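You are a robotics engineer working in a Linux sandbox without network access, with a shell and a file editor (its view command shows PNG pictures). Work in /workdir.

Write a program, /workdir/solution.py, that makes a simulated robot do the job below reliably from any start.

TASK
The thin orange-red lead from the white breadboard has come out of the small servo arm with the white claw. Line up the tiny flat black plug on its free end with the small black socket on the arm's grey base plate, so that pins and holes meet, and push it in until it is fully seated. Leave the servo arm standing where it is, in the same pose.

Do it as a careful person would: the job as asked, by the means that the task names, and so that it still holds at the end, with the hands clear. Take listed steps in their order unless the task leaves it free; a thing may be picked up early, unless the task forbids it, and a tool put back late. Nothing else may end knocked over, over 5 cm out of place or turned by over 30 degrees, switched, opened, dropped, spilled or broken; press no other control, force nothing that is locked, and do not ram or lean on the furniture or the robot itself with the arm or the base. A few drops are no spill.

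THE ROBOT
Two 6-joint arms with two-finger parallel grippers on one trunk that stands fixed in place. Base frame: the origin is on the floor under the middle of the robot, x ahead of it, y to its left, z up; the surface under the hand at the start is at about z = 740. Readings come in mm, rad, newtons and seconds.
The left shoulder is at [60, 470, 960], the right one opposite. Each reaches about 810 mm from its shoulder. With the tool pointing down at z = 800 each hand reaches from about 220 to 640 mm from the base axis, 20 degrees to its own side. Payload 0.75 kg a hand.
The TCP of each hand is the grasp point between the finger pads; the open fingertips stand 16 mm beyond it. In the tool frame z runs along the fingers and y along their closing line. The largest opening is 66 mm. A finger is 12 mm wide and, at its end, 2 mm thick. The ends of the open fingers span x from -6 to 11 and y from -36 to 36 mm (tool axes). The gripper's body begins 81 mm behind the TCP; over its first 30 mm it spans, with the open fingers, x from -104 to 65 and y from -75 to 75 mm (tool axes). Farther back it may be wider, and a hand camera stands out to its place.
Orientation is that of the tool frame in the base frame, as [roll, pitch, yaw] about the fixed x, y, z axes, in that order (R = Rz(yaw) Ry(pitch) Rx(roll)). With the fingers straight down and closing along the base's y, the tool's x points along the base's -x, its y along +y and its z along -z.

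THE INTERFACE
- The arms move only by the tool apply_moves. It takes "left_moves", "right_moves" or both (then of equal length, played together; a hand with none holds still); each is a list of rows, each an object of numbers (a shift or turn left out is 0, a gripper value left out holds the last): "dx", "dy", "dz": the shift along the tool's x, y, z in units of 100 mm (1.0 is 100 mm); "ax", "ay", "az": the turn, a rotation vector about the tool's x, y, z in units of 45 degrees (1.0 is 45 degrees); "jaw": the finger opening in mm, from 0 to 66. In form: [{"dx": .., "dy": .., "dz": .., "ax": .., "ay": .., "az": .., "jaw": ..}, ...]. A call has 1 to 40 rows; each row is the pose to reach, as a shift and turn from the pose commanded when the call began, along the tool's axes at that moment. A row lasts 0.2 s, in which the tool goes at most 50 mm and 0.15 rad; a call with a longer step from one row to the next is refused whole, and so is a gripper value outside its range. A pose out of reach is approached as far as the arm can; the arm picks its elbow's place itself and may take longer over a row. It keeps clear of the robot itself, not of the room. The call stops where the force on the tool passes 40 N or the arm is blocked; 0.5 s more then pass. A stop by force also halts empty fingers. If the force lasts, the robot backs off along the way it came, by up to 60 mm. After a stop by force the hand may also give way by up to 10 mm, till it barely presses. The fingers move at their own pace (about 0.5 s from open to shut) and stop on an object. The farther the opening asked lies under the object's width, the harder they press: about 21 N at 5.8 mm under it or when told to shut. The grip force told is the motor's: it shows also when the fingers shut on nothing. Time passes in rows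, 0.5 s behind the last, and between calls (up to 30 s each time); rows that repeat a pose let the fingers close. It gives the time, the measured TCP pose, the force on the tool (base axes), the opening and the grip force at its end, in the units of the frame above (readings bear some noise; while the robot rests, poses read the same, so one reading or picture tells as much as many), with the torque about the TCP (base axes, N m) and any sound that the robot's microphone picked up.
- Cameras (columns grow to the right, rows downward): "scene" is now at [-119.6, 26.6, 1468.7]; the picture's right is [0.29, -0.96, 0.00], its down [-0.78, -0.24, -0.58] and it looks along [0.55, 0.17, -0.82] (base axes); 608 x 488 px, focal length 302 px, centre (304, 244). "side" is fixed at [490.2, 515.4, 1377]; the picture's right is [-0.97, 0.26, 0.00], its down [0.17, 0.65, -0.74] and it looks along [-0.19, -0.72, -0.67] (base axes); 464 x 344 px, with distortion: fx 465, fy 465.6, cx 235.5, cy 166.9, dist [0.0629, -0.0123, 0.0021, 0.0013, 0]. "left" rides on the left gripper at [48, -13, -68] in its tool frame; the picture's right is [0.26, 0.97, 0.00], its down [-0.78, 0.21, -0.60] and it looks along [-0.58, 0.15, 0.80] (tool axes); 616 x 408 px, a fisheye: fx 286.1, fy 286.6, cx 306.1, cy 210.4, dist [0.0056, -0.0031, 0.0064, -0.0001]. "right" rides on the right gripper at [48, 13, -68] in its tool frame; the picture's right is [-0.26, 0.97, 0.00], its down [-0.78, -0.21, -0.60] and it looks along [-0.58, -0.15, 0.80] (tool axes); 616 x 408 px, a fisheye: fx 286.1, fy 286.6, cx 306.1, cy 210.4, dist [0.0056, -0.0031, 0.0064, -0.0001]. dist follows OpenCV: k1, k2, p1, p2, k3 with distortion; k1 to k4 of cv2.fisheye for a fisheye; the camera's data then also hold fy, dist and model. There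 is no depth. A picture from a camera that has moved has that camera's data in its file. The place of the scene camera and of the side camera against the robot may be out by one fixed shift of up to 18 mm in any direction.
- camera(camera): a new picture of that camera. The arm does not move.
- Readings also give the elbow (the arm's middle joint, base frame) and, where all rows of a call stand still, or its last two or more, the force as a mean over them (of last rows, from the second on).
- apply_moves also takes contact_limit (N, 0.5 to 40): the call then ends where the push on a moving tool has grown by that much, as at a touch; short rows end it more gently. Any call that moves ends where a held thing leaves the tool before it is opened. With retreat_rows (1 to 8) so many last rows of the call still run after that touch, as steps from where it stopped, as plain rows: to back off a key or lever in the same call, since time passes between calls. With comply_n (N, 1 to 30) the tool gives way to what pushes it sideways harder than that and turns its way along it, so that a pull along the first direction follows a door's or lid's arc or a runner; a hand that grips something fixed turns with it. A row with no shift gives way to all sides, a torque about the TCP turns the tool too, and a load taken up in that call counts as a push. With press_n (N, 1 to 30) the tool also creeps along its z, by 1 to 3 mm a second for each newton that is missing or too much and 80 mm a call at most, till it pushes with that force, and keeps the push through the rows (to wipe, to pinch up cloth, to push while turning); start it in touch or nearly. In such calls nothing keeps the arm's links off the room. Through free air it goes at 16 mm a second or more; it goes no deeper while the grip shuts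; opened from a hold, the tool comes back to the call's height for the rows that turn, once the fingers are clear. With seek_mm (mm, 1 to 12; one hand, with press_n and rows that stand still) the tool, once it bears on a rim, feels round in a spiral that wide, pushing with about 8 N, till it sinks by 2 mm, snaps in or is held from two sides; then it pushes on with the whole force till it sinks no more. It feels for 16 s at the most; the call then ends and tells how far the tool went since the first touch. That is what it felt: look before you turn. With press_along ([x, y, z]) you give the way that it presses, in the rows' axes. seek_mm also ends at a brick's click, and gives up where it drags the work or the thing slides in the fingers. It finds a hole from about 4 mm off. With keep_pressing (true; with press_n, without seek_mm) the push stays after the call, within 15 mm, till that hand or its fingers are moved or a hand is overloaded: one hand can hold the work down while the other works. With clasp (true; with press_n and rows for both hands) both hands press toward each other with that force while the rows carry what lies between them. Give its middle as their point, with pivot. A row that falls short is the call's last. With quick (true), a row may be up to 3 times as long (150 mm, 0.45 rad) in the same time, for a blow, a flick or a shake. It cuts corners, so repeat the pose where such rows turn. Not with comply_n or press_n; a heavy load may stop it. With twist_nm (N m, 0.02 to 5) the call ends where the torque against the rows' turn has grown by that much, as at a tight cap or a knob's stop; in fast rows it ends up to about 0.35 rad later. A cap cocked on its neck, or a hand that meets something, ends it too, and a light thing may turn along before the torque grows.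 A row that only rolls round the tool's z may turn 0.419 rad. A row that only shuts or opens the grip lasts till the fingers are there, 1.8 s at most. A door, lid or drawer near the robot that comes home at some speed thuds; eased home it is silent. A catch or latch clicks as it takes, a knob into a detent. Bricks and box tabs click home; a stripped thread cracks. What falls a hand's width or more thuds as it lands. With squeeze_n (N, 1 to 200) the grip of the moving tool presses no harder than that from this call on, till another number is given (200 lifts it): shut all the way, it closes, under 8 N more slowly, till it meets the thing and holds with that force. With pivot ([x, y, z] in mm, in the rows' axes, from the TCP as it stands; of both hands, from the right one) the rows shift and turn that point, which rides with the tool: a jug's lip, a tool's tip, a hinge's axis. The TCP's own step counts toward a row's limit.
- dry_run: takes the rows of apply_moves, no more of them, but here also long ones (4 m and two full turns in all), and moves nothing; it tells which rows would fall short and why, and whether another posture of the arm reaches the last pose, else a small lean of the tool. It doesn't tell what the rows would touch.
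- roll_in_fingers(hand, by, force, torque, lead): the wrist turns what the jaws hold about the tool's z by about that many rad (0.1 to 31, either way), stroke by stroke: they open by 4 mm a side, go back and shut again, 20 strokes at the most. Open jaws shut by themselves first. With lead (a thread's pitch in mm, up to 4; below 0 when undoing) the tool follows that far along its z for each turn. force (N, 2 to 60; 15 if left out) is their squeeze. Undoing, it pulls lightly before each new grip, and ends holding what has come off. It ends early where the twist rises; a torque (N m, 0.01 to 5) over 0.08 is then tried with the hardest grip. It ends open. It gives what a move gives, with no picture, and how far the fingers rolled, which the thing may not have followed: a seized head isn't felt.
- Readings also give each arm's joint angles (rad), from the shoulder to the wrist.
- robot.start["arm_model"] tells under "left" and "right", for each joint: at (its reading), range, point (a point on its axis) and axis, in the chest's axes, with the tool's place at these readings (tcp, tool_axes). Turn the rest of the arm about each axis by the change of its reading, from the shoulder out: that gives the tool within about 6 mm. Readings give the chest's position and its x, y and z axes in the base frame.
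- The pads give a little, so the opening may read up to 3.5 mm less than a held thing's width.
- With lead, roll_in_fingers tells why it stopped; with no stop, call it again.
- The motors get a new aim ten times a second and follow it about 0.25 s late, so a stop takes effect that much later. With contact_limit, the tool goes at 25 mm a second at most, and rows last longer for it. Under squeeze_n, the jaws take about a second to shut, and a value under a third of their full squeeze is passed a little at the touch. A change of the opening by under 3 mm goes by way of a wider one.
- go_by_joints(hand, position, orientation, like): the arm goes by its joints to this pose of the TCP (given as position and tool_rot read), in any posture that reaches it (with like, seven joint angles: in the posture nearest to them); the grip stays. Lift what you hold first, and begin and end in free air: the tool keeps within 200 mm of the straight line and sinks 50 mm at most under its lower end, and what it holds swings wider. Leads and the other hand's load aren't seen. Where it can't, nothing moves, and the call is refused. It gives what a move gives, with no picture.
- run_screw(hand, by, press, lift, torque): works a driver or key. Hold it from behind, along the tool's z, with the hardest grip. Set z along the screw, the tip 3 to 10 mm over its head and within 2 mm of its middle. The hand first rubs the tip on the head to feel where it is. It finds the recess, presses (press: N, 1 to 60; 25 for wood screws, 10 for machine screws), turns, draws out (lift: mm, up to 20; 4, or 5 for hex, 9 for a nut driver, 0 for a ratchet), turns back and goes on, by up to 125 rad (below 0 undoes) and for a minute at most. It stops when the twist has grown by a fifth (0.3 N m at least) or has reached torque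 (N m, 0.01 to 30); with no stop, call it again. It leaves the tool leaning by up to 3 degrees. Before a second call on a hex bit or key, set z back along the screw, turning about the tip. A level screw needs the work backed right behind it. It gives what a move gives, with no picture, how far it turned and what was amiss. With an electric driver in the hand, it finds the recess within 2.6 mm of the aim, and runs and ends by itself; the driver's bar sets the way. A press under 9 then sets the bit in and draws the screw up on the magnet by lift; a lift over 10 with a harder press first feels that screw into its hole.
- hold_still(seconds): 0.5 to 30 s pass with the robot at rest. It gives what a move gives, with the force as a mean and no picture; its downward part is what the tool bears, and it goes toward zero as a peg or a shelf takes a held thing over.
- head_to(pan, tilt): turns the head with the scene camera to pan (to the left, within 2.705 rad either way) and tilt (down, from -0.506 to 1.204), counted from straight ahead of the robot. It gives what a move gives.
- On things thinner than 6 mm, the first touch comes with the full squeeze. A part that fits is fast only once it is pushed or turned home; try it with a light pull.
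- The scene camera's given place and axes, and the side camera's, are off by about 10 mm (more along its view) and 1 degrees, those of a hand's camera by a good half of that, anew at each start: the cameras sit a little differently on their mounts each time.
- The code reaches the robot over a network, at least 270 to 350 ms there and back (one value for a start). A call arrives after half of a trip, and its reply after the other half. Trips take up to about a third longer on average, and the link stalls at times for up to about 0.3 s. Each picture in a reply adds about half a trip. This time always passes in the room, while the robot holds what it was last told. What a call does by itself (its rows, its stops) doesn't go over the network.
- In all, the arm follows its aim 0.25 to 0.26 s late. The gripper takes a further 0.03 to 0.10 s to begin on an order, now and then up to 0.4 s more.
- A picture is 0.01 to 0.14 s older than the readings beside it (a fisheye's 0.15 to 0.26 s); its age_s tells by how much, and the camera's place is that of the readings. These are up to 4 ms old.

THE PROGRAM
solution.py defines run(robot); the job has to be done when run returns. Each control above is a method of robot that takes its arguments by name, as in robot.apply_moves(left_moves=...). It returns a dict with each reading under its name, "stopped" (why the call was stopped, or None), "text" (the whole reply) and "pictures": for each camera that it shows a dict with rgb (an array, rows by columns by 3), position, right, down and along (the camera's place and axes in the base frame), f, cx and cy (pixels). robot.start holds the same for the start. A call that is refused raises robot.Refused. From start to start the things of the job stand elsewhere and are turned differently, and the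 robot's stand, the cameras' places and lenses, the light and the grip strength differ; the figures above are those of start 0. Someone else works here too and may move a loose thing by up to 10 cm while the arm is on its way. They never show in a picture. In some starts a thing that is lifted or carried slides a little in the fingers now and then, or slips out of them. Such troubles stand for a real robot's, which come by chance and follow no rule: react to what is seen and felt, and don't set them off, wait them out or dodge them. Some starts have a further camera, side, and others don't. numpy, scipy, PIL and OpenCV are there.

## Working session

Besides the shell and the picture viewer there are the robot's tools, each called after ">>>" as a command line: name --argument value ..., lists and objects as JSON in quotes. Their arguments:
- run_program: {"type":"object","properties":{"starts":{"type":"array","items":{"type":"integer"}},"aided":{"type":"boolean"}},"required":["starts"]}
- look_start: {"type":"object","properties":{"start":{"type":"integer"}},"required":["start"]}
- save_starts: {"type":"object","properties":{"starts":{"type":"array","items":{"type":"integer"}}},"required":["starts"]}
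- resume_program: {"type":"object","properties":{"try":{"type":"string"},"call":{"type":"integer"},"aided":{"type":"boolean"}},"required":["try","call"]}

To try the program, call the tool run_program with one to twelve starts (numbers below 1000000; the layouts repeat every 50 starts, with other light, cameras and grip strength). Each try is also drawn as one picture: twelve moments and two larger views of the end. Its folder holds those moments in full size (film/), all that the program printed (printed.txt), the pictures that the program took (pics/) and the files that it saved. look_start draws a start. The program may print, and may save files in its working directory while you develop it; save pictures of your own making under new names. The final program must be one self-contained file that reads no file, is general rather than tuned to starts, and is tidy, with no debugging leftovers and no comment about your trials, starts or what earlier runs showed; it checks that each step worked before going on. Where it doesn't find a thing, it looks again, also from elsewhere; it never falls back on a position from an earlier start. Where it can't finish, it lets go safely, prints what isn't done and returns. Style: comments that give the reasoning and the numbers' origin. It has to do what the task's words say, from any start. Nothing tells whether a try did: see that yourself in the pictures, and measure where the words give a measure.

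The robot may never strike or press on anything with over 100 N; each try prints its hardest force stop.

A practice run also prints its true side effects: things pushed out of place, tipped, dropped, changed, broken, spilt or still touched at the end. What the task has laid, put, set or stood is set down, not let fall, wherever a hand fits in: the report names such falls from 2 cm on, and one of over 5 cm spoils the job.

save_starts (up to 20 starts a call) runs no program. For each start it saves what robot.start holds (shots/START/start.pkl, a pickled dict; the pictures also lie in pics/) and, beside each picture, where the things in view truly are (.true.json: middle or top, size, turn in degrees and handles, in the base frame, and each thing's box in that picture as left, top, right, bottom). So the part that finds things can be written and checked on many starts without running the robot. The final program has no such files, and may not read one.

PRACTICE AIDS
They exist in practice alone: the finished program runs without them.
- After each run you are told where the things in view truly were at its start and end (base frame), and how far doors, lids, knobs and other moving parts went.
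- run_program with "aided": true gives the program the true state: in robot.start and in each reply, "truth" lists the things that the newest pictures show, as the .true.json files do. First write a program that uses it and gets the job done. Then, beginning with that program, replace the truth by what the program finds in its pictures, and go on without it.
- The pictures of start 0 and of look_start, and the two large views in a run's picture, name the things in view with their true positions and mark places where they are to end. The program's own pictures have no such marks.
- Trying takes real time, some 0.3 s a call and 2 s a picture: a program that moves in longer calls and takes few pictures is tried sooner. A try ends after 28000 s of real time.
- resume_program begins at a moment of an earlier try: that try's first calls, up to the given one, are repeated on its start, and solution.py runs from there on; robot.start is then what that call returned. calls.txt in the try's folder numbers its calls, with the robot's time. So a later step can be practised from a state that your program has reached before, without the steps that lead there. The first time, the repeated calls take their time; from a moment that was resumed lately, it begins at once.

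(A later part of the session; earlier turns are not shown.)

>>> run_program --starts '[63,117,100,103,107,112]' --aided true

```text
start 63: the program ran to its end; ended at 190 s after 88 calls; force stops 0; side effects: none; picture: runs/040_start63/film.png
truly, at the start (base frame, mm): servo lead rig plug middle [334.0, -57.0, 747.0], turned 102.0 degrees; servo claw rig middle [459.0, -60.0, 765.0], turned -50.0 degrees; claw boom middle [482.0, -102.0, 826.0], turned to -0.0 degrees (shut -25.0, open 50.0); claw turntable middle [456.0, -62.0, 815.0], turned to -0.0 degrees (shut -75.0, open 75.0); claw finger middle [533.0, -179.0, 828.0], turned to 17.5 degrees (shut 0.0, open 35.0); claw wrist middle [518.0, -141.0, 815.0], turned to 0.0 degrees (shut -75.0, open 75.0); servo lead middle [536.0, 91.0, 766.0]; pan knob middle [524.0, 219.0, 769.0], turned to 0.0 degrees (shut -150.0, open 150.0); claw thumb middle [563.0, -154.0, 828.0], turned to 17.5 degrees (shut 0.0, open 35.0); roll knob middle [544.0, 194.0, 769.0], turned to -0.0 degrees (shut -150.0, open 150.0); claw knob middle [583.0, 144.0, 769.0], turned to 0.0 degrees (shut -150.0, open 150.0); knob board middle [572.0, 187.0, 760.0], turned -52.0 degrees; crocodile clip middle [600.0, 262.0, 800.0], turned -142.0 degrees; claw wire middle [616.0, 244.0, 798.0]; roll wire middle [603.0, 266.0, 793.0]; pan wire middle [605.0, 265.0, 794.0]
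truly, at the end (base frame, mm): servo lead rig plug middle [441.0, -7.0, 762.0], turned -50.0 degrees; servo claw rig middle [459.0, -60.0, 765.0], turned -50.0 degrees; stripboard middle [525.0, -695.0, 748.0], turned -84.0 degrees; crocodile clip middle [599.0, 263.0, 800.0], turned -143.0 degrees; roll wire middle [603.0, 266.0, 793.0]; pan wire middle [604.0, 266.0, 794.0]; claw finger middle [533.0, -179.0, 828.0], turned to 17.5 degrees (shut 0.0, open 35.0); pan knob middle [524.0, 219.0, 769.0], turned to 0.0 degrees (shut -150.0, open 150.0); claw wire middle [616.0, 245.0, 798.0]; roll knob middle [544.0, 194.0, 769.0], turned to 0.0 degrees (shut -150.0, open 150.0); claw wrist middle [518.0, -141.0, 815.0], turned to 0.0 degrees (shut -75.0, open 75.0); claw thumb middle [563.0, -154.0, 828.0], turned to 17.5 degrees (shut 0.0, open 35.0); pliers middle [607.0, -716.0, 748.0], turned -94.0 degrees; test cube middle [700.0, -435.0, 748.0], turned -78.0 degrees; weight disc middle [649.0, 263.0, 768.0], turned -102.0 degrees; tilt wire middle [648.0, 230.0, 801.0]
truly, parts that move: claw boom turns from -25 (shut) to 50 (open) degrees: -0 at the start, -0.1 to -0 on the way, -0.1 at the end; claw turntable turns from -75 (shut) to 75 (open) degrees: -0 at the start, -0 to -0 on the way, -0 at the end; claw finger turns from 0 (shut) to 35 (open) degrees: 17.5 at the start, 17.5 to 17.5 on the way, 17.5 at the end; claw wrist turns from -75 (shut) to 75 (open) degrees: 0 at the start, 0 to 0 on the way, 0 at the end; pan knob turns from -150 (shut) to 150 (open) degrees: 0 at the start, 0 to 0 on the way, 0 at the end; claw thumb turns from 0 (shut) to 35 (open) degrees: 17.5 at the start, 17.5 to 17.5 on the way, 17.5 at the end; roll knob turns from -150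 (shut) to 150 (open) degrees: -0 at the start, -0 to -0 on the way, 0 at the end; claw knob turns from -150 (shut) to 150 (open) degrees: 0 at the start, 0 to 0 on the way, 0 at the end
stored s.pkl 29
[42] [335.8 -56.9 746. ] yaw 102 tilt 8 25 grip 5.7 right w3 lean -8 open 27
socket [ 0.5 -0.7  0.4] [ 0.5 -0.4 -0.3] 0.5
  [72] ['heard: snap']
snapped at step 5
END 88 189.4 TRUE [441.0, -7.0, 762.0] inrig [-52.2  20.3  22. ] yaw -50.0 tilt 0

start 117: the program ran to its end; ended at 253 s after 134 calls; force stops 0; side effects: none; picture: runs/040_start117/film.png
truly, at the start (base frame, mm): servo lead rig plug middle [347.0, -22.0, 746.0], turned -37.0 degrees; servo claw rig middle [447.0, -98.0, 765.0], turned -148.0 degrees; claw finger middle [319.0, -154.0, 828.0], turned to 17.5 degrees (shut 0.0, open 35.0); claw thumb middle [339.0, -188.0, 828.0], turned to 17.5 degrees (shut 0.0, open 35.0); claw wrist middle [358.0, -145.0, 815.0], turned to 0.0 degrees (shut -75.0, open 75.0); claw boom middle [402.0, -115.0, 826.0], turned to -0.0 degrees (shut -25.0, open 50.0); claw turntable middle [445.0, -95.0, 815.0], turned to -0.0 degrees (shut -75.0, open 75.0); servo lead middle [536.0, 118.0, 766.0]; pan knob middle [524.0, 219.0, 769.0], turned to 0.0 degrees (shut -150.0, open 150.0); roll knob middle [544.0, 194.0, 769.0], turned to -0.0 degrees (shut -150.0, open 150.0); tilt knob middle [563.0, 169.0, 769.0], turned to -50.0 degrees (shut -150.0, open 150.0); knob board middle [572.0, 187.0, 760.0], turned -52.0 degrees; crocodile clip middle [600.0, 262.0, 800.0], turned -142.0 degrees; claw wire middle [616.0, 244.0, 798.0]; roll wire middle [603.0, 266.0, 793.0]; pan wire middle [605.0, 265.0, 794.0]
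truly, at the end (base frame, mm): servo lead rig plug middle [502.0, -89.0, 762.0], turned -154.0 degrees; servo claw rig middle [447.0, -98.0, 765.0], turned -149.0 degrees; claw thumb middle [339.0, -187.0, 828.0], turned to 17.5 degrees (shut 0.0, open 35.0); claw finger middle [318.0, -154.0, 828.0], turned to 17.5 degrees (shut 0.0, open 35.0); stripboard middle [525.0, -695.0, 748.0], turned -84.0 degrees; claw wrist middle [358.0, -145.0, 814.0], turned to 0.1 degrees (shut -75.0, open 75.0); crocodile clip middle [600.0, 262.0, 800.0], turned -142.0 degrees; roll wire middle [603.0, 266.0, 793.0]; pan wire middle [605.0, 265.0, 794.0]; pan knob middle [524.0, 219.0, 769.0], turned to 0.0 degrees (shut -150.0, open 150.0); claw boom middle [402.0, -115.0, 826.0], turned to -0.2 degrees (shut -25.0, open 50.0); claw wire middle [616.0, 244.0, 798.0]; test cube middle [700.0, -435.0, 748.0], turned -78.0 degrees; roll knob middle [544.0, 194.0, 769.0], turned to 0.0 degrees (shut -150.0, open 150.0); pliers middle [607.0, -716.0, 748.0], turned -94.0 degrees; claw turntable middle [445.0, -95.0, 815.0], turned to -0.0 degrees (shut -75.0, open 75.0)
truly, parts that move: claw finger turns from 0 (shut) to 35 (open) degrees: 17.5 at the start, 17.5 to 17.5 on the way, 17.5 at the end; claw thumb turns from 0 (shut) to 35 (open) degrees: 17.5 at the start, 17.5 to 17.5 on the way, 17.5 at the end; claw wrist turns from -75 (shut) to 75 (open) degrees: 0 at the start, 0 to 0.1 on the way, 0.1 at the end; claw boom turns from -25 (shut) to 50 (open) degrees: -0 at the start, -0.2 to -0 on the way, -0.2 at the end; claw turntable turns from -75 (shut) to 75 (open) degrees: -0 at the start, -0 to -0 on the way, -0 at the end; pan knob turns from -150 (shut) to 150 (open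) degrees: 0 at the start, 0 to 0 on the way, 0 at the end; roll knob turns from -150 (shut) to 150 (open) degrees: -0 at the start, -0 to -0 on the way, 0 at the end; tilt knob turns from -150 (shut) to 150 (open) degrees: -50 at the start, -50 to -50 on the way, -50 at the end
stored s.pkl 32
[43] [347.8 -24.9 745.2] yaw -38 tilt 22 46 grip 3.6 right w3 lean -10 open 17
  [70] ['heard: snap']
snapped at step 3
  [75] ['heard: pop']
[82] the plug came out again when it was let go @attempt<run<run<<module>
[90] [ 480.6 -131.   757.4] yaw -74 tilt 17 46 grip 3.1 right w3 lean -21 open 22
  [118] ['heard: snap']
snapped at step 4
END 134 252.9 TRUE [502.0, -89.0, 762.0] inrig [-51.8  20.6  22. ] yaw -154.0 tilt 0

start 100: the program ran to its end; ended at 276 s after 158 calls; force stops 0; side effects: none; picture: runs/040_start100/film.png
truly, at the start (base frame, mm): servo lead rig plug middle [517.0, 95.0, 746.0], turned 15.0 degrees; servo claw rig middle [414.0, -9.0, 765.0], turned -151.0 degrees; claw thumb middle [303.0, -95.0, 828.0], turned to 17.5 degrees (shut 0.0, open 35.0); claw finger middle [284.0, -60.0, 828.0], turned to 17.5 degrees (shut 0.0, open 35.0); claw boom middle [369.0, -24.0, 826.0], turned to -0.0 degrees (shut -25.0, open 50.0); claw wrist middle [324.0, -53.0, 815.0], turned to 0.0 degrees (shut -75.0, open 75.0); claw turntable middle [412.0, -6.0, 815.0], turned to -0.0 degrees (shut -75.0, open 75.0); pan knob middle [524.0, 269.0, 769.0], turned to 0.0 degrees (shut -150.0, open 150.0); tilt knob middle [563.0, 219.0, 769.0], turned to -50.0 degrees (shut -150.0, open 150.0); roll knob middle [544.0, 244.0, 769.0], turned to -0.0 degrees (shut -150.0, open 150.0)
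truly, at the end (base frame, mm): servo lead rig plug middle [470.0, -2.0, 762.0], turned -156.0 degrees; servo claw rig middle [414.0, -9.0, 765.0], turned -151.0 degrees; crocodile clip middle [600.0, 312.0, 800.0], turned -142.0 degrees; pan knob middle [524.0, 269.0, 769.0], turned to 0.0 degrees (shut -150.0, open 150.0); stripboard middle [525.0, -645.0, 748.0], turned -84.0 degrees; roll wire middle [603.0, 316.0, 793.0]; pan wire middle [605.0, 315.0, 794.0]; roll knob middle [544.0, 244.0, 769.0], turned to -0.0 degrees (shut -150.0, open 150.0); pliers middle [607.0, -666.0, 748.0], turned -94.0 degrees; tilt knob middle [563.0, 219.0, 769.0], turned to -50.0 degrees (shut -150.0, open 150.0); weight disc middle [649.0, 313.0, 768.0], turned -102.0 degrees; knob board middle [572.0, 237.0, 760.0], turned -52.0 degrees; breadboard middle [684.0, 321.0, 806.0], turned -142.0 degrees; fibreboard base plate middle [682.0, 400.0, 742.0], turned -113.0 degrees; claw thumb middle [303.0, -95.0, 828.0], turned to 17.5 degrees (shut 0.0, open 35.0); test cube middle [700.0, -385.0, 748.0], turned -78.0 degrees
truly, parts that move: claw thumb turns from 0 (shut) to 35 (open) degrees: 17.5 at the start, 17.5 to 17.5 on the way, 17.5 at the end; claw finger turns from 0 (shut) to 35 (open) degrees: 17.5 at the start, 17.5 to 17.5 on the way, 17.5 at the end; claw boom turns from -25 (shut) to 50 (open) degrees: -0 at the start, -0.3 to -0 on the way, -0.3 at the end; claw wrist turns from -75 (shut) to 75 (open) degrees: 0 at the start, 0 to 0.1 on the way, 0.1 at the end; claw turntable turns from -75 (shut) to 75 (open) degrees: -0 at the start, -0 to -0 on the way, 0 at the end; pan knob turns from -150 (shut) to 150 (open) degrees: 0 at the start, 0 to 0 on the way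, 0 at the end; tilt knob turns from -150 (shut) to 150 (open) degrees: -50 at the start, -50 to -50 on the way, -50 at the end; roll knob turns from -150 (shut) to 150 (open) degrees: -0 at the start, -0 to -0 on the way, -0 at the end
stored s.pkl 31
[41] [518.5  95.6 745.1] yaw 14 tilt 2 44 grip 8.2 left w3 lean -10 open 25
lead 0.6 0.53
dragged 4.86 left [-109.1  130.2] 0.0
[74] [411.3 228.4 745.5] yaw 17 tilt 2 22 grip 2.7 left w3 lean -32 open 11
  [142] ['heard: snap']
snapped at step 46
END 158 275.8 TRUE [470.0, -2.0, 762.0] inrig [-52.4  21.   22. ] yaw -156.0 tilt 0

start 103: the program ran to its end; ended at 254 s after 123 calls; force stops 0; side effects: none; picture: runs/040_start103/film.png
truly, at the start (base frame, mm): servo lead rig plug middle [422.0, -70.0, 746.0], turned 41.0 degrees; servo claw rig middle [468.0, -194.0, 765.0], turned 42.0 degrees; servo lead middle [543.0, 103.0, 766.0]; claw thumb middle [559.0, -87.0, 828.0], turned to 17.5 degrees (shut 0.0, open 35.0); claw knob middle [583.0, 144.0, 769.0], turned to 0.0 degrees (shut -150.0, open 150.0); knob board middle [572.0, 187.0, 760.0], turned -52.0 degrees; claw wrist middle [547.0, -132.0, 815.0], turned to 0.0 degrees (shut -75.0, open 75.0); claw boom middle [509.0, -170.0, 826.0], turned to -0.0 degrees (shut -25.0, open 50.0); claw turntable middle [470.0, -197.0, 815.0], turned to -0.0 degrees (shut -75.0, open 75.0); claw finger middle [585.0, -117.0, 828.0], turned to 17.5 degrees (shut 0.0, open 35.0); crocodile clip middle [600.0, 262.0, 800.0], turned -142.0 degrees; claw wire middle [616.0, 244.0, 798.0]; roll wire middle [603.0, 266.0, 793.0]; pan wire middle [605.0, 265.0, 794.0]; crocodile clip middle [659.0, 188.0, 793.0], turned -142.0 degrees; tilt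 wire middle [649.0, 230.0, 801.0]
truly, at the end (base frame, mm): servo lead rig plug middle [415.0, -213.0, 762.0], turned 35.0 degrees; servo claw rig middle [468.0, -194.0, 765.0], turned 42.0 degrees; claw turntable middle [470.0, -197.0, 815.0], turned to -0.0 degrees (shut -75.0, open 75.0); stripboard middle [525.0, -695.0, 748.0], turned -84.0 degrees; claw boom middle [509.0, -170.0, 826.0], turned to -0.1 degrees (shut -25.0, open 50.0); crocodile clip middle [592.0, 225.0, 803.0], turned -162.0 degrees; pan wire middle [598.0, 226.0, 795.0]; test cube middle [700.0, -435.0, 748.0], turned -78.0 degrees; pliers middle [607.0, -716.0, 748.0], turned -94.0 degrees; weight disc middle [648.0, 263.0, 768.0], turned -102.0 degrees; claw wrist middle [547.0, -132.0, 815.0], turned to 0.0 degrees (shut -75.0, open 75.0); fibreboard base plate middle [682.0, 351.0, 742.0], turned -113.0 degrees; knob board middle [540.0, 166.0, 760.0], turned -73.0 degrees; screw dish middle [730.0, -510.0, 753.0], turned -90.0 degrees; claw finger middle [585.0, -117.0, 828.0], turned to 17.5 degrees (shut 0.0, open 35.0); breadboard middle [674.0, 203.0, 804.0], turned -162.0 degrees
truly, parts that move: claw thumb turns from 0 (shut) to 35 (open) degrees: 17.5 at the start, 17.5 to 17.5 on the way, 17.5 at the end; claw knob turns from -150 (shut) to 150 (open) degrees: 0 at the start, 0 to 0 on the way, 0 at the end; claw wrist turns from -75 (shut) to 75 (open) degrees: 0 at the start, 0 to 0 on the way, 0 at the end; claw boom turns from -25 (shut) to 50 (open) degrees: -0 at the start, -0.1 to -0 on the way, -0.1 at the end; claw turntable turns from -75 (shut) to 75 (open) degrees: -0 at the start, -0 to -0 on the way, -0 at the end; claw finger turns from 0 (shut) to 35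 (open) degrees: 17.5 at the start, 17.5 to 17.5 on the way, 17.5 at the end; pan knob turns from -150 (shut) to 150 (open) degrees: 0 at the start, 0 to 0 on the way, 0 at the end; tilt knob turns from -150 (shut) to 150 (open) degrees: -50 at the start, -50 to -50 on the way, -50 at the end
stored s.pkl 30
[40] [416.8 -71.3 746.3] yaw 41 tilt 2 46 grip 5.9 right w12 lean 10 open 20
lead 0.0 1.0
dragged 5.42 left [-70.3 104.9] -0.0
[76] [307.6  62.7 745.1] yaw -27 tilt 3 46 grip 3.0 right w3 lean 23 open 14
slack 11.98
  [107] ['heard: snap']
snapped at step 5
END 123 253.8 TRUE [415.0, -213.0, 762.0] inrig [-52.1  21.3  22. ] yaw 35.0 tilt 0

start 107: the program ran to its end; ended at 552 s after 245 calls; force stops 1, the hardest at 40 N; side effects: none; picture: runs/040_start107/film.png
truly, at the start (base frame, mm): servo lead rig plug middle [501.0, 182.0, 746.0], turned -157.0 degrees; servo claw rig middle [433.0, 1.0, 765.0], turned 112.0 degrees; claw turntable middle [436.0, 2.0, 815.0], turned to -0.0 degrees (shut -75.0, open 75.0); claw finger middle [399.0, 137.0, 828.0], turned to 17.5 degrees (shut 0.0, open 35.0); claw thumb middle [363.0, 122.0, 828.0], turned to 17.5 degrees (shut 0.0, open 35.0); claw boom middle [424.0, 48.0, 826.0], turned to -0.0 degrees (shut -25.0, open 50.0); claw wrist middle [401.0, 96.0, 815.0], turned to 0.0 degrees (shut -75.0, open 75.0); pan knob middle [524.0, 319.0, 769.0], turned to 0.0 degrees (shut -150.0, open 150.0); roll knob middle [544.0, 294.0, 769.0], turned to -0.0 degrees (shut -150.0, open 150.0); tilt knob middle [563.0, 269.0, 769.0], turned to -50.0 degrees (shut -150.0, open 150.0); knob board middle [572.0, 287.0, 760.0], turned -52.0 degrees; crocodile clip middle [600.0, 362.0,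 800.0], turned -142.0 degrees; claw wire middle [616.0, 344.0, 798.0]; roll wire middle [603.0, 366.0, 793.0]; pan wire middle [605.0, 365.0, 794.0]; tilt wire middle [649.0, 330.0, 801.0]
truly, at the end (base frame, mm): servo lead rig plug middle [632.0, -19.0, 746.0], turned -62.0 degrees; servo claw rig middle [433.0, 1.0, 765.0], turned 112.0 degrees; stripboard middle [525.0, -595.0, 748.0], turned -84.0 degrees; crocodile clip middle [600.0, 362.0, 800.0], turned -142.0 degrees; pliers middle [607.0, -615.0, 748.0], turned -94.0 degrees; knob board middle [572.0, 287.0, 760.0], turned -52.0 degrees; weight disc middle [648.0, 363.0, 768.0], turned -102.0 degrees; claw finger middle [399.0, 137.0, 828.0], turned to 17.5 degrees (shut 0.0, open 35.0); breadboard middle [684.0, 371.0, 806.0], turned -142.0 degrees; claw thumb middle [363.0, 122.0, 828.0], turned to 17.5 degrees (shut 0.0, open 35.0); crocodile clip middle [658.0, 288.0, 793.0], turned -142.0 degrees; fibreboard base plate middle [682.0, 451.0, 742.0], turned -113.0 degrees; test cube middle [700.0, -335.0, 748.0], turned -78.0 degrees; claw wrist middle [401.0, 96.0, 815.0], turned to 0.0 degrees (shut -75.0, open 75.0); screw dish middle [730.0, -410.0, 753.0], turned -90.0 degrees
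truly, parts that move: claw turntable turns from -75 (shut) to 75 (open) degrees: -0 at the start, -0 to -0 on the way, -0 at the end; claw finger turns from 0 (shut) to 35 (open) degrees: 17.5 at the start, 17.5 to 17.5 on the way, 17.5 at the end; claw thumb turns from 0 (shut) to 35 (open) degrees: 17.5 at the start, 17.5 to 17.5 on the way, 17.5 at the end; claw boom turns from -25 (shut) to 50 (open) degrees: -0 at the start, -0 to -0 on the way, -0 at the end; claw wrist turns from -75 (shut) to 75 (open) degrees: 0 at the start, 0 to 0 on the way, 0 at the end; pan knob turns from -150 (shut) to 150 (open) degrees: 0 at the start, 0 to 0 on the way, 0 at the end; roll knob turns from -150 (shut) to 150 (open) degrees: -0 at the start, -0 to -0 on the way, -0 at the end; tilt knob turns from -150 (shut) to 150 (open) degrees: -50 at the start, -50 to -50 on the way, -50 at the end
stored s.pkl 31
[41] [496.6 177.5 746.3] yaw -158 tilt 1 45 grip none
lead 1.0 1.0
dragged 7.15 left [ 18.7 -84.1] -0.0
[74] [515.   89.1 746.2] yaw -141 tilt 1 46 grip none
  [86] ['stopped in row 10 (left hand): the force on the tool passed its limit at 40 N (the readings are from after the stop); the commanded pose is now the measured one']
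[87] the left hand did not get there: stopped in row 10 (left hand): the force on the tool passed its limit at 40 N (the readings are from after the stop); the commanded pose is now the measured one @play<_logged<follow<carry
[109] [549.  -20.9 747.4] yaw -82 tilt 9 46 grip none
lead 0.9 1.0
dragged 6.42 left [18.4 21.3] -0.0
[142] [570.5   1.  746.2] yaw -76 tilt 2 46 grip none
[142] neither hand can get at the plug or its lead @attempt<run<run<<module>
[149] [570.3   1.  746.1] yaw -76 tilt 2 46 grip none
[149] neither hand can get at the plug or its lead @attempt<run<run<<module>
[156] [570.3   1.1 746.2] yaw -77 tilt 2 46 grip none
lead 1.0 1.0
dragged 8.75 right [ 23.4 -29.7] 0.0
[190] [593.8 -19.1 746.4] yaw -72 tilt 4 46 grip none
[190] neither hand can get at the plug or its lead @attempt<run<run<<module>
[197] [594.  -18.5 746.7] yaw -73 tilt 4 46 grip none
[197] neither hand can get at the plug or its lead @attempt<run<run<<module>
[204] [594.1 -19.4 747. ] yaw -72 tilt 4 46 grip none
[204] neither hand can get at the plug or its lead @attempt<run<run<<module>
[211] [593.3 -19.4 747.5] yaw -72 tilt 5 46 grip none
[211] neither hand can get at the plug or its lead @attempt<run<run<<module>
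[218] [594.2 -19.6 747. ] yaw -72 tilt 4 16 grip none
lead 0.0 0.0
[233] the lead has not come along @drag<new<attempt<run
Not done: the plug is not in its socket.
END 245 551.9 TRUE [632.0, -19.0, 746.0] inrig [ -93.1 -177.     6. ] yaw -62.0 tilt 0

start 112: the program ran to its end; ended at 251 s after 122 calls; force stops 0; side effects: none; picture: runs/040_start112/film.png
truly, at the start (base frame, mm): servo lead rig plug middle [411.0, 97.0, 746.0], turned -97.0 degrees; servo claw rig middle [369.0, -105.0, 765.0], turned 75.0 degrees; claw thumb middle [386.0, 34.0, 828.0], turned to 17.5 degrees (shut 0.0, open 35.0); claw finger middle [424.0, 24.0, 828.0], turned to 17.5 degrees (shut 0.0, open 35.0); claw turntable middle [372.0, -106.0, 815.0], turned to -0.0 degrees (shut -75.0, open 75.0); claw wrist middle [401.0, -10.0, 815.0], turned to 0.0 degrees (shut -75.0, open 75.0); claw boom middle [390.0, -63.0, 826.0], turned to -0.0 degrees (shut -25.0, open 50.0); roll knob middle [494.0, 244.0, 769.0], turned to -0.0 degrees (shut -150.0, open 150.0); pan knob middle [474.0, 269.0, 769.0], turned to 0.0 degrees (shut -150.0, open 150.0); tilt knob middle [513.0, 219.0, 769.0], turned to -50.0 degrees (shut -150.0, open 150.0); claw knob middle [533.0, 194.0, 769.0], turned to 0.0 degrees (shut -150.0, open 150.0); knob board middle [522.0, 237.0, 760.0], turned -52.0 degrees; crocodile clip middle [550.0, 312.0, 800.0], turned -142.0 degrees; claw wire middle [566.0, 294.0, 798.0]; roll wire middle [553.0, 316.0, 793.0]; pan wire middle [555.0, 315.0, 794.0]
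truly, at the end (base frame, mm): servo lead rig plug middle [335.0, -150.0, 762.0], turned 74.0 degrees; servo claw rig middle [369.0, -105.0, 765.0], turned 75.0 degrees; crocodile clip middle [542.0, 274.0, 803.0], turned -164.0 degrees; stripboard middle [475.0, -645.0, 748.0], turned -84.0 degrees; weight disc middle [598.0, 313.0, 768.0], turned -102.0 degrees; pliers middle [557.0, -666.0, 748.0], turned -94.0 degrees; fibreboard base plate middle [632.0, 400.0, 742.0], turned -113.0 degrees; knob board middle [488.0, 216.0, 760.0], turned -75.0 degrees; breadboard middle [624.0, 250.0, 804.0], turned -164.0 degrees; test cube middle [650.0, -385.0, 748.0], turned -78.0 degrees; screw dish middle [680.0, -460.0, 753.0], turned -90.0 degrees; crocodile clip middle [567.0, 184.0, 786.0], turned -164.0 degrees; claw turntable middle [372.0, -106.0, 815.0], turned to 0.0 degrees (shut -75.0, open 75.0); claw boom middle [390.0, -63.0, 826.0], turned to -0.1 degrees (shut -25.0, open 50.0)
truly, parts that move: claw thumb turns from 0 (shut) to 35 (open) degrees: 17.5 at the start, 17.5 to 17.5 on the way, 17.5 at the end; claw finger turns from 0 (shut) to 35 (open) degrees: 17.5 at the start, 17.5 to 17.5 on the way, 17.5 at the end; claw turntable turns from -75 (shut) to 75 (open) degrees: -0 at the start, -0 to -0 on the way, 0 at the end; claw wrist turns from -75 (shut) to 75 (open) degrees: 0 at the start, 0 to 0 on the way, 0 at the end; claw boom turns from -25 (shut) to 50 (open) degrees: -0 at the start, -0.1 to -0 on the way, -0.1 at the end; roll knob turns from -150 (shut) to 150 (open) degrees: -0 at the start, -0 to -0 on the way, 0 at the end; pan knob turns from -150 (shut) to 150 (open) degrees: 0 at the start, 0 to 0 on the way, -0 at the end;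 tilt knob turns from -150 (shut) to 150 (open) degrees: -50 at the start, -50 to -50 on the way, -50 at the end
stored s.pkl 29
[39] [411.   99.5 745.1] yaw -95 tilt 2 40 grip none
lead 0.2 1.0
dragged 4.63 left [-150.7   37.5] 0.0
[72] [273.6 145.5 745.1] yaw -99 tilt 3 20 grip 2.2 right w3 lean 28 open 22
slack 11.98
  [106] ['heard: snap']
snapped at step 8
END 122 250.9 TRUE [335.0, -150.0, 762.0] inrig [-52.3  21.2  22. ] yaw 74.0 tilt 0
```

```bash
cd /workdir/dev; ls; wc -l src/*; cat src/80_grips.py
```

```text
a_.py
ba.py
base0.py
cal.py
cal2.pkl
cal2.py
cal3.py
d.py
dbg.py
dyn.py
e1.py
e2.py
e3.py
ed.py
ev.py
fing.py
fing2.py
jit.py
lib.py
mk.sh
mkset.py
mont.py
offer.py
old_90_job.py
reach.py
rigfit.py
rigfit2.py
shapes.py
src
src_036
src_039
src_old
strip.py
t.py
t1.py
t_far.py
t_pick.py
t_plan.py
t_plug.py
t_route.py
t_route2.py
t_sv.py
t_trace.py
top.py
util.py
vp.py
x0.py
x1.py
x2.py
x3.py
x4.py
x5.py
x6.py
x7.py
x8.py
x9.py
y1.py
y2.py
y3.py
y4.py
y5.py
y6.py
y7.py
  136 src/10_geom.py
  235 src/20_view.py
   73 src/30_rig.py
  167 src/40_plug.py
  195 src/50_arm.py
  126 src/60_bench.py
  246 src/70_survey.py
  195 src/80_grips.py
  285 src/90_job.py
 1658 total


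# ---------------------------------------------------------------- choosing a grip
# Each cost is the square of a risk over the amount at which it begins to matter, so a
# grip that costs under 1 is easy and one that costs over 3 is doubtful.

# The seated plug in the servo arm's axes. It also goes in back to front, but its pins meet,
# and the display lights, only with its gold side toward the servo and its lead arching away.
SEAT = pose([-52.0, 21.0, 22.0])
# It still goes in 3 degrees off upright and 6 degrees turned, which helps an arm at full reach.
LEEWAY = np.radians([(x, y, z) for x, y in ((0, 0), (-3, 0), (3, 0), (0, -3), (0, 3)) for z in (0, -6, 6)])
FLAT, EDGEWISE = 3.0, 12.0      # the plug's width between the fingers
STAND_OFF = pose([0, 0, -55])   # at a lean of 45 degrees this lifts the tips over the lead
TAUT = 460.0                    # from the disc's middle to the plug, with the lead straight

Grip = collections.namedtuple("Grip", "cost arm tool opening held width", defaults=[None] * 5)
Drag = collections.namedtuple("Drag", "cost arm start end", defaults=[None] * 3)


def tilted(held, angle):
    """The held plug, turned about the fingers' closing line through the middle of its foot."""
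    foot = apply(held, [0, 0, -6])
    return pose(foot, about(Y, angle)) @ pose(-foot) @ held


def lifts_above(tools, floor):
    """How far each tool pose has to rise for the corners of the fingertips to clear the floor."""
    return np.maximum(floor - apply(tools, FINGER_BLADE[:4])[..., 2].min(axis=1), 0)


def within_blade(points):
    """How far points in tool axes lie inside the outline of FINGER_BLADE, seen along the closing line."""
    x, back = points[..., 0], FINGERTIP[2] - points[..., 2]
    return np.min([back, x + 1.6 + 0.365 * back, 8.2 + 0.2 * back - x], axis=0)


def shove_cost(tools, openings, width, lead):
    """The cost of the fingers shoving the lead aside on their way in, which tips the plug."""
    points = apply(inv(tools), lead[2:])
    x, y, z = np.moveaxis(points, -1, 0)
    back, half = FINGERTIP[2] - z, np.reshape(openings, (-1, 1)) / 2
    # The wedge that a finger sweeps as it comes in and shuts.
    depth = np.min([within_blade(points), np.abs(y) - np.minimum(half, width / 2 + 0.1 * back),
                    half + 2.3 + 0.42 * back - np.abs(y)], axis=0)
    # The lead slides off the wedge's sides, but its blunt end carries the lead along.
    off_end = np.maximum(np.abs(x - FINGERTIP[0]) - 5, np.abs(np.abs(y) - half - 1) - 1)
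    shove = np.maximum(np.maximum(depth + 2, back * np.clip(1 - off_end / 3, 0, 1)), 0)
    lever = 6 + LEAD_STEP * np.arange(2, len(lead))
    return 5 * np.tanh(((shove / lever).max(axis=1) / 0.15) ** 2 / 5)  # at worst it takes another look


class Planner(Survey):
    """Picks grips that suit both the place where the plug lies and the socket."""

    def __init__(self, link):
        super().__init__(link)
        self.at_rest = None  # the plug and its lead as first seen
        self.tried = []      # grips that have not led to a seated plug

    def effort(self, arm, tools, opening, least):
        """The cost of each tool pose; inf where it is out of reach or leaves less room than least."""
        cost = arm.strain(arm.joints_for(tools))
        able = np.isfinite(cost)
        gap = self.clearance(tools[able], np.broadcast_to(opening, able.shape)[able])
        cost[able] += np.where(gap < least, np.inf, (np.maximum(least + 8 - gap, 0) / 6) ** 2)
        return cost

    def seating(self, arm, held, width, least=0.5):
        """For each hold, its cost at the socket and how the plug is best set there."""
        seats = SEAT @ pose([0, 0, -6], Rotation.from_rotvec(LEEWAY).as_matrix()) @ pose([0, 0, 6])
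        costs = self.effort(arm, self.rig @ seats @ inv(held)[:, None], width + 4, least) + length(LEEWAY / [0.04, 0.04, 0.15]) ** 2
        seats = seats[costs.argmin(axis=1)]
        # It is good to have room to rock the plug.
        rocked = [self.effort(arm, self.rig @ seats @ inv(tilted(held, angle)), width, 0.5) for angle in (-0.12, 0.12)]
        return 0.6 * costs.min(axis=1) + 0.2 * np.minimum(rocked, 4).sum(axis=0), seats

    def winding_cost(self, arm, plug, lead, tools, held):
        """The cost of twisting the lead between pick and socket, and of winding it round a finger.

        A wound lead is 25 mm shorter, and if it is taut the opening finger pulls the plug out.
        """
        seat, anchor = self.rig @ SEAT, self.controller[:3, 3]
        seated = seat @ inv(held)
        # The wrist cannot roll past its limits, so the joints decide which way round the hand turns.
        rolls = [arm.side * (q[:, 0] - q[:, 5] - q[:, 3] * np.cos(q[:, 4])) for q in map(arm.joints_for, (tools, seated))]
        turn = rolls[1] - rolls[0]
        turn += wrapped(bearing(seat[:3, 0]) - bearing(plug[:3, 0]) - turn)
        course = np.vstack([-plug[:3, 0], lead[4:] - plug[:3, 3], anchor - plug[:3, 3], anchor - seat[:3, 3]])
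        curl = wrapped(np.diff(bearing(course))).sum() - turn
        # The lead passes over fingers that lean well, and catches only where it curls round to them.
        wrists = -inv(held)[:, :3, 2]
        ahead = (np.sign(curl) * bearing(-wrists) - 0.8) % (2 * np.pi)
        leaning = np.clip((length(wrists[:, :2]) - 0.2 - 0.4 * np.maximum(-wrists[:, 0], 0)) / 0.2, 0, 1)
        wound = np.clip(np.abs(curl) - ahead, 0, 1) * leaning + np.clip(np.abs(curl) - 1, 0, 1) * (1 - leaning)
        taut = np.clip((length(anchor - seat[:3, 3]) - TAUT + 50) / 50, 0, 2)
        return (np.maximum(np.abs(curl) - 2.2, 0) / 1.6) ** 2 + wound * (0.3 + 2.5 * taut)

    def ways_to_hold(self, arm, width, lead):
        """Costs, tool poses, openings and holds that fit the socket; lead and tools in the plug's axes."""
        flat = width == FLAT
        # Friction holds the plug edgewise up to 30 degrees askew; beyond that it flips flat.
        heading, skew, lean, slide, rise = combinations(
            np.radians([90, 270] if flat else [0, 180]), np.radians([0] if flat else np.arange(-21, 22, 7)),
            np.radians(np.arange(-36, 57, 4)), (-2.5, 0, 2.5) if flat else [0], (0, 2) if flat else [0])
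        # The tips cover the plug's middle, and their lower corner stays 3 mm above its foot.
        tips = np.c_[slide if flat else 2 * np.sin(lean), 0 * lean, np.maximum(-1.5, 6 * np.abs(np.sin(lean)) - 3) + rise]
        held = inv(pose(axes=about(Z, heading + skew)) @ pose(tips, pointing_down(0, lean)) @ pose(-FINGERTIP))
        cost = self.seating(arm, held, width)[0] + (slide / 6) ** 2 + (rise / 3) ** 2 + (skew / 0.27) ** 2
        cost += 0.4 * unit(apply(inv(held), arm.mount[:3, 3]))[:, 0] ** 4  # the camera cannot tell its tilt face on
        # Fingers that shut on the flat faces swing the plug into line, so they may come at it askew.
        swings = np.radians(np.stack(combinations([0], *[np.arange(-45, 46, 15) if flat else [0]] * 2), axis=1))
        k, s, room = combinations(np.flatnonzero(cost < 8), np.flatnonzero(length(swings) < 0.8), (8, 16) if flat else (8, 16, 28))
        tools = pose(axes=Rotation.from_rotvec(swings).as_matrix())[s] @ inv(held)[k]
        openings = np.abs(tools[:, :3, 1]) @ (PLUG[1] - PLUG[0]) + room
        cost = cost[k] + (length(swings[s]) / 0.55) ** 2 + (room / 50) ** 2 + shove_cost(tools, openings, width, lead)
        good = cost < 9
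        return cost[good], tools[good], openings[good], held[k][good]

    def plan_grip(self, plug, lead):
        best, floor = Grip(np.inf), apply(plug, PLUG_SKIN)[:, 2].min()
        for arm, width in itertools.product(self.arms, (EDGEWISE, FLAT)):
            cost, tools, openings, held = self.ways_to_hold(arm, width, apply(inv(plug), lead))
            # Where the plug has fallen over, the bench keeps the tips from covering as much of it.
            # They make up for some of that by going nearer to its foot.
            lifts = lifts_above(plug @ tools, floor)
            shifts = np.outer(lifts, [*-0.3 * plug[:2, 2], 1])
            tools, held = shifted(plug @ tools, shifts), held @ pose(-shifts @ plug[:3, :3])
            covered = np.clip(0.5 + within_blade(apply(held, PLUG_SKIN)) / 2, 0, 1).mean(axis=1)
            cost += (np.maximum(0.35 - covered, 0) / 0.1) ** 2 + (lifts / 5) ** 2 + self.winding_cost(arm, plug, lead, tools, held)
            cost += sum(apart(inv(held), inv(old.held)) < 30 for old in self.tried if old.arm is arm)
            cost, k = self.cheapest_pick(arm, cost, tools, openings, best.cost, 600)
            if cost < best.cost:
                # Tips that are to touch the bench aim 2 mm into it, which presses with about 1 N.
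                best = Grip(cost, arm, shifted(tools[k], [0, 0, -min(lifts[k], 2)]), openings[k], held[k], width)
        return best

    def cheapest_pick(self, arm, costs, tools, openings, bound, count):
        """The least cost, with the effort of getting there added, and its index.

        Of those that may stay under bound it tries count, mostly from among the cheapest.
        """
        at_least = costs + arm.strain(arm.joints_for(tools))
        if not (at_least < bound).any():
            return np.inf, None
        k = np.argsort(at_least)[np.unique(np.geomspace(1, (at_least < bound).sum(), count).astype(int)) - 1]
        costs = costs[k] + self.effort(arm, np.array([tools[k], tools[k] @ STAND_OFF]), openings[k], 7.0).max(axis=0)
        return costs.min(), k[costs.argmin()]

    def better_spots(self, plug, lead):
        """Other places for a lead of this shape, with the cost of a grip there; the best first."""
        swing, pull = combinations(np.arange(-0.9, 0.91, 0.1), np.arange(-50, 176, 25))
        out = (plug - self.controller)[:3, 3]
        spots = self.controller[:3, 3] + about(Z, swing) @ out * (1 + pull / length(out))[:, None]
        keep = ((length(out) + pull < TAUT - 65) | (pull <= 0)) & (self.off_plate(spots) > 35)
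        # The plug turns along with part of the swing, and settles within 20 degrees of that.
        moves = pose(spots[keep, None], about(Z, 0.6 * swing[keep, None] + [-0.35, 0, 0.35])) @ pose(-plug[:3, 3])
        cost = np.full(moves.shape[:2], 15.0)
        for arm, width in itertools.product(self.arms, (EDGEWISE, FLAT)):
            costs, tools, openings, held = self.ways_to_hold(arm, width, apply(inv(plug), lead))
            for at in np.ndindex(cost.shape if len(costs) else 0):
                there = moves[at] @ plug
                wound = costs + self.winding_cost(arm, there, apply(moves[at], lead), there @ tools, held)
                cost[at] = min(cost[at], self.cheapest_pick(arm, wound, there @ tools, openings, cost[at], 10)[0])
        # The lead swings round the breadboard more readily than it straightens or curls.
        cost = cost.mean(axis=1) + ((swing / 0.9) ** 2 + (pull / 110) ** 2)[keep]
        return [(apply(moves[k, 1], lead), cost[k]) for k in np.argsort(cost)[:20]]

    def plan_drag(self, lead):
        """The best way to take hold of the lead and draw the plug to a better spot."""
        best = Drag(np.inf)
        at_rest = self.at_rest or (pose(lead[0], about(Z, bearing(lead[0] - lead[8]))), lead)
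        count = min(len(lead), len(at_rest[1])) - 2
        k, heading, lean = combinations(np.arange(10, count, 2), np.radians([-25, 0, 25, 155, 180, 205]),
                                        np.radians(np.arange(-30, 46, 15)))
        tools = pose(lead[k], pointing_down(heading + bearing(lead[k + 2] - lead[k - 2]), lean)) @ pose([0, 0, 5] - FINGERTIP)
        tools = shifted(tools, np.outer(lifts_above(tools, TABLE - 0.5), [0, 0, 1]))
        # 50 mm from the plug the lead stands clear of the bench and still steers the plug.
        base = shove_cost(tools, 16.0, 0.0, lead[:8]) + ((k - 13) / 10) ** 2
        spots = self.better_spots(*at_rest)
        # A drag has risks of its own: an arch that runs along the plug's faces readily rolls over.
        risk = 1.2 + 2 * unit(apply(inv(at_rest[0]), at_rest[1][:14])[-1, :2])[1] ** 2
        for arm in self.arms:
            start = base + self.effort(arm, np.array([tools, tools @ STAND_OFF]), 16, 9.0).max(axis=0)
            # A hand that cannot go all the way takes the lead part of it.
            n, part, turn = combinations(np.argsort(start)[:min(40, np.isfinite(start).sum())], (1, 0.8, 0.5), (0, -0.5, 0.5))
            for wanted, there in spots:
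                if len(n) and risk + there < best.cost:
                    goals = lead[k[n]] + part[:, None] * (wanted[k[n]] - lead[k[n]]) * [1, 1, 0]
                    ends = pose(goals, about(Z, turn)) @ shifted(tools[n], -lead[k[n]])
                    end = self.effort(arm, np.array([ends, ends @ STAND_OFF]), 16, 9.0).max(axis=0)
                    cost = risk + there + 4 * (1 - part) + (start[n] + end + turn ** 2) / 3
                    cost[length(goals - lead[k[n]]) < 25] = np.inf  # it would spring back
                    if cost.min() < best.cost:
                        best = Drag(cost.min(), arm, tools[n[np.argmin(cost)]], ends[np.argmin(cost)])
        return best
```

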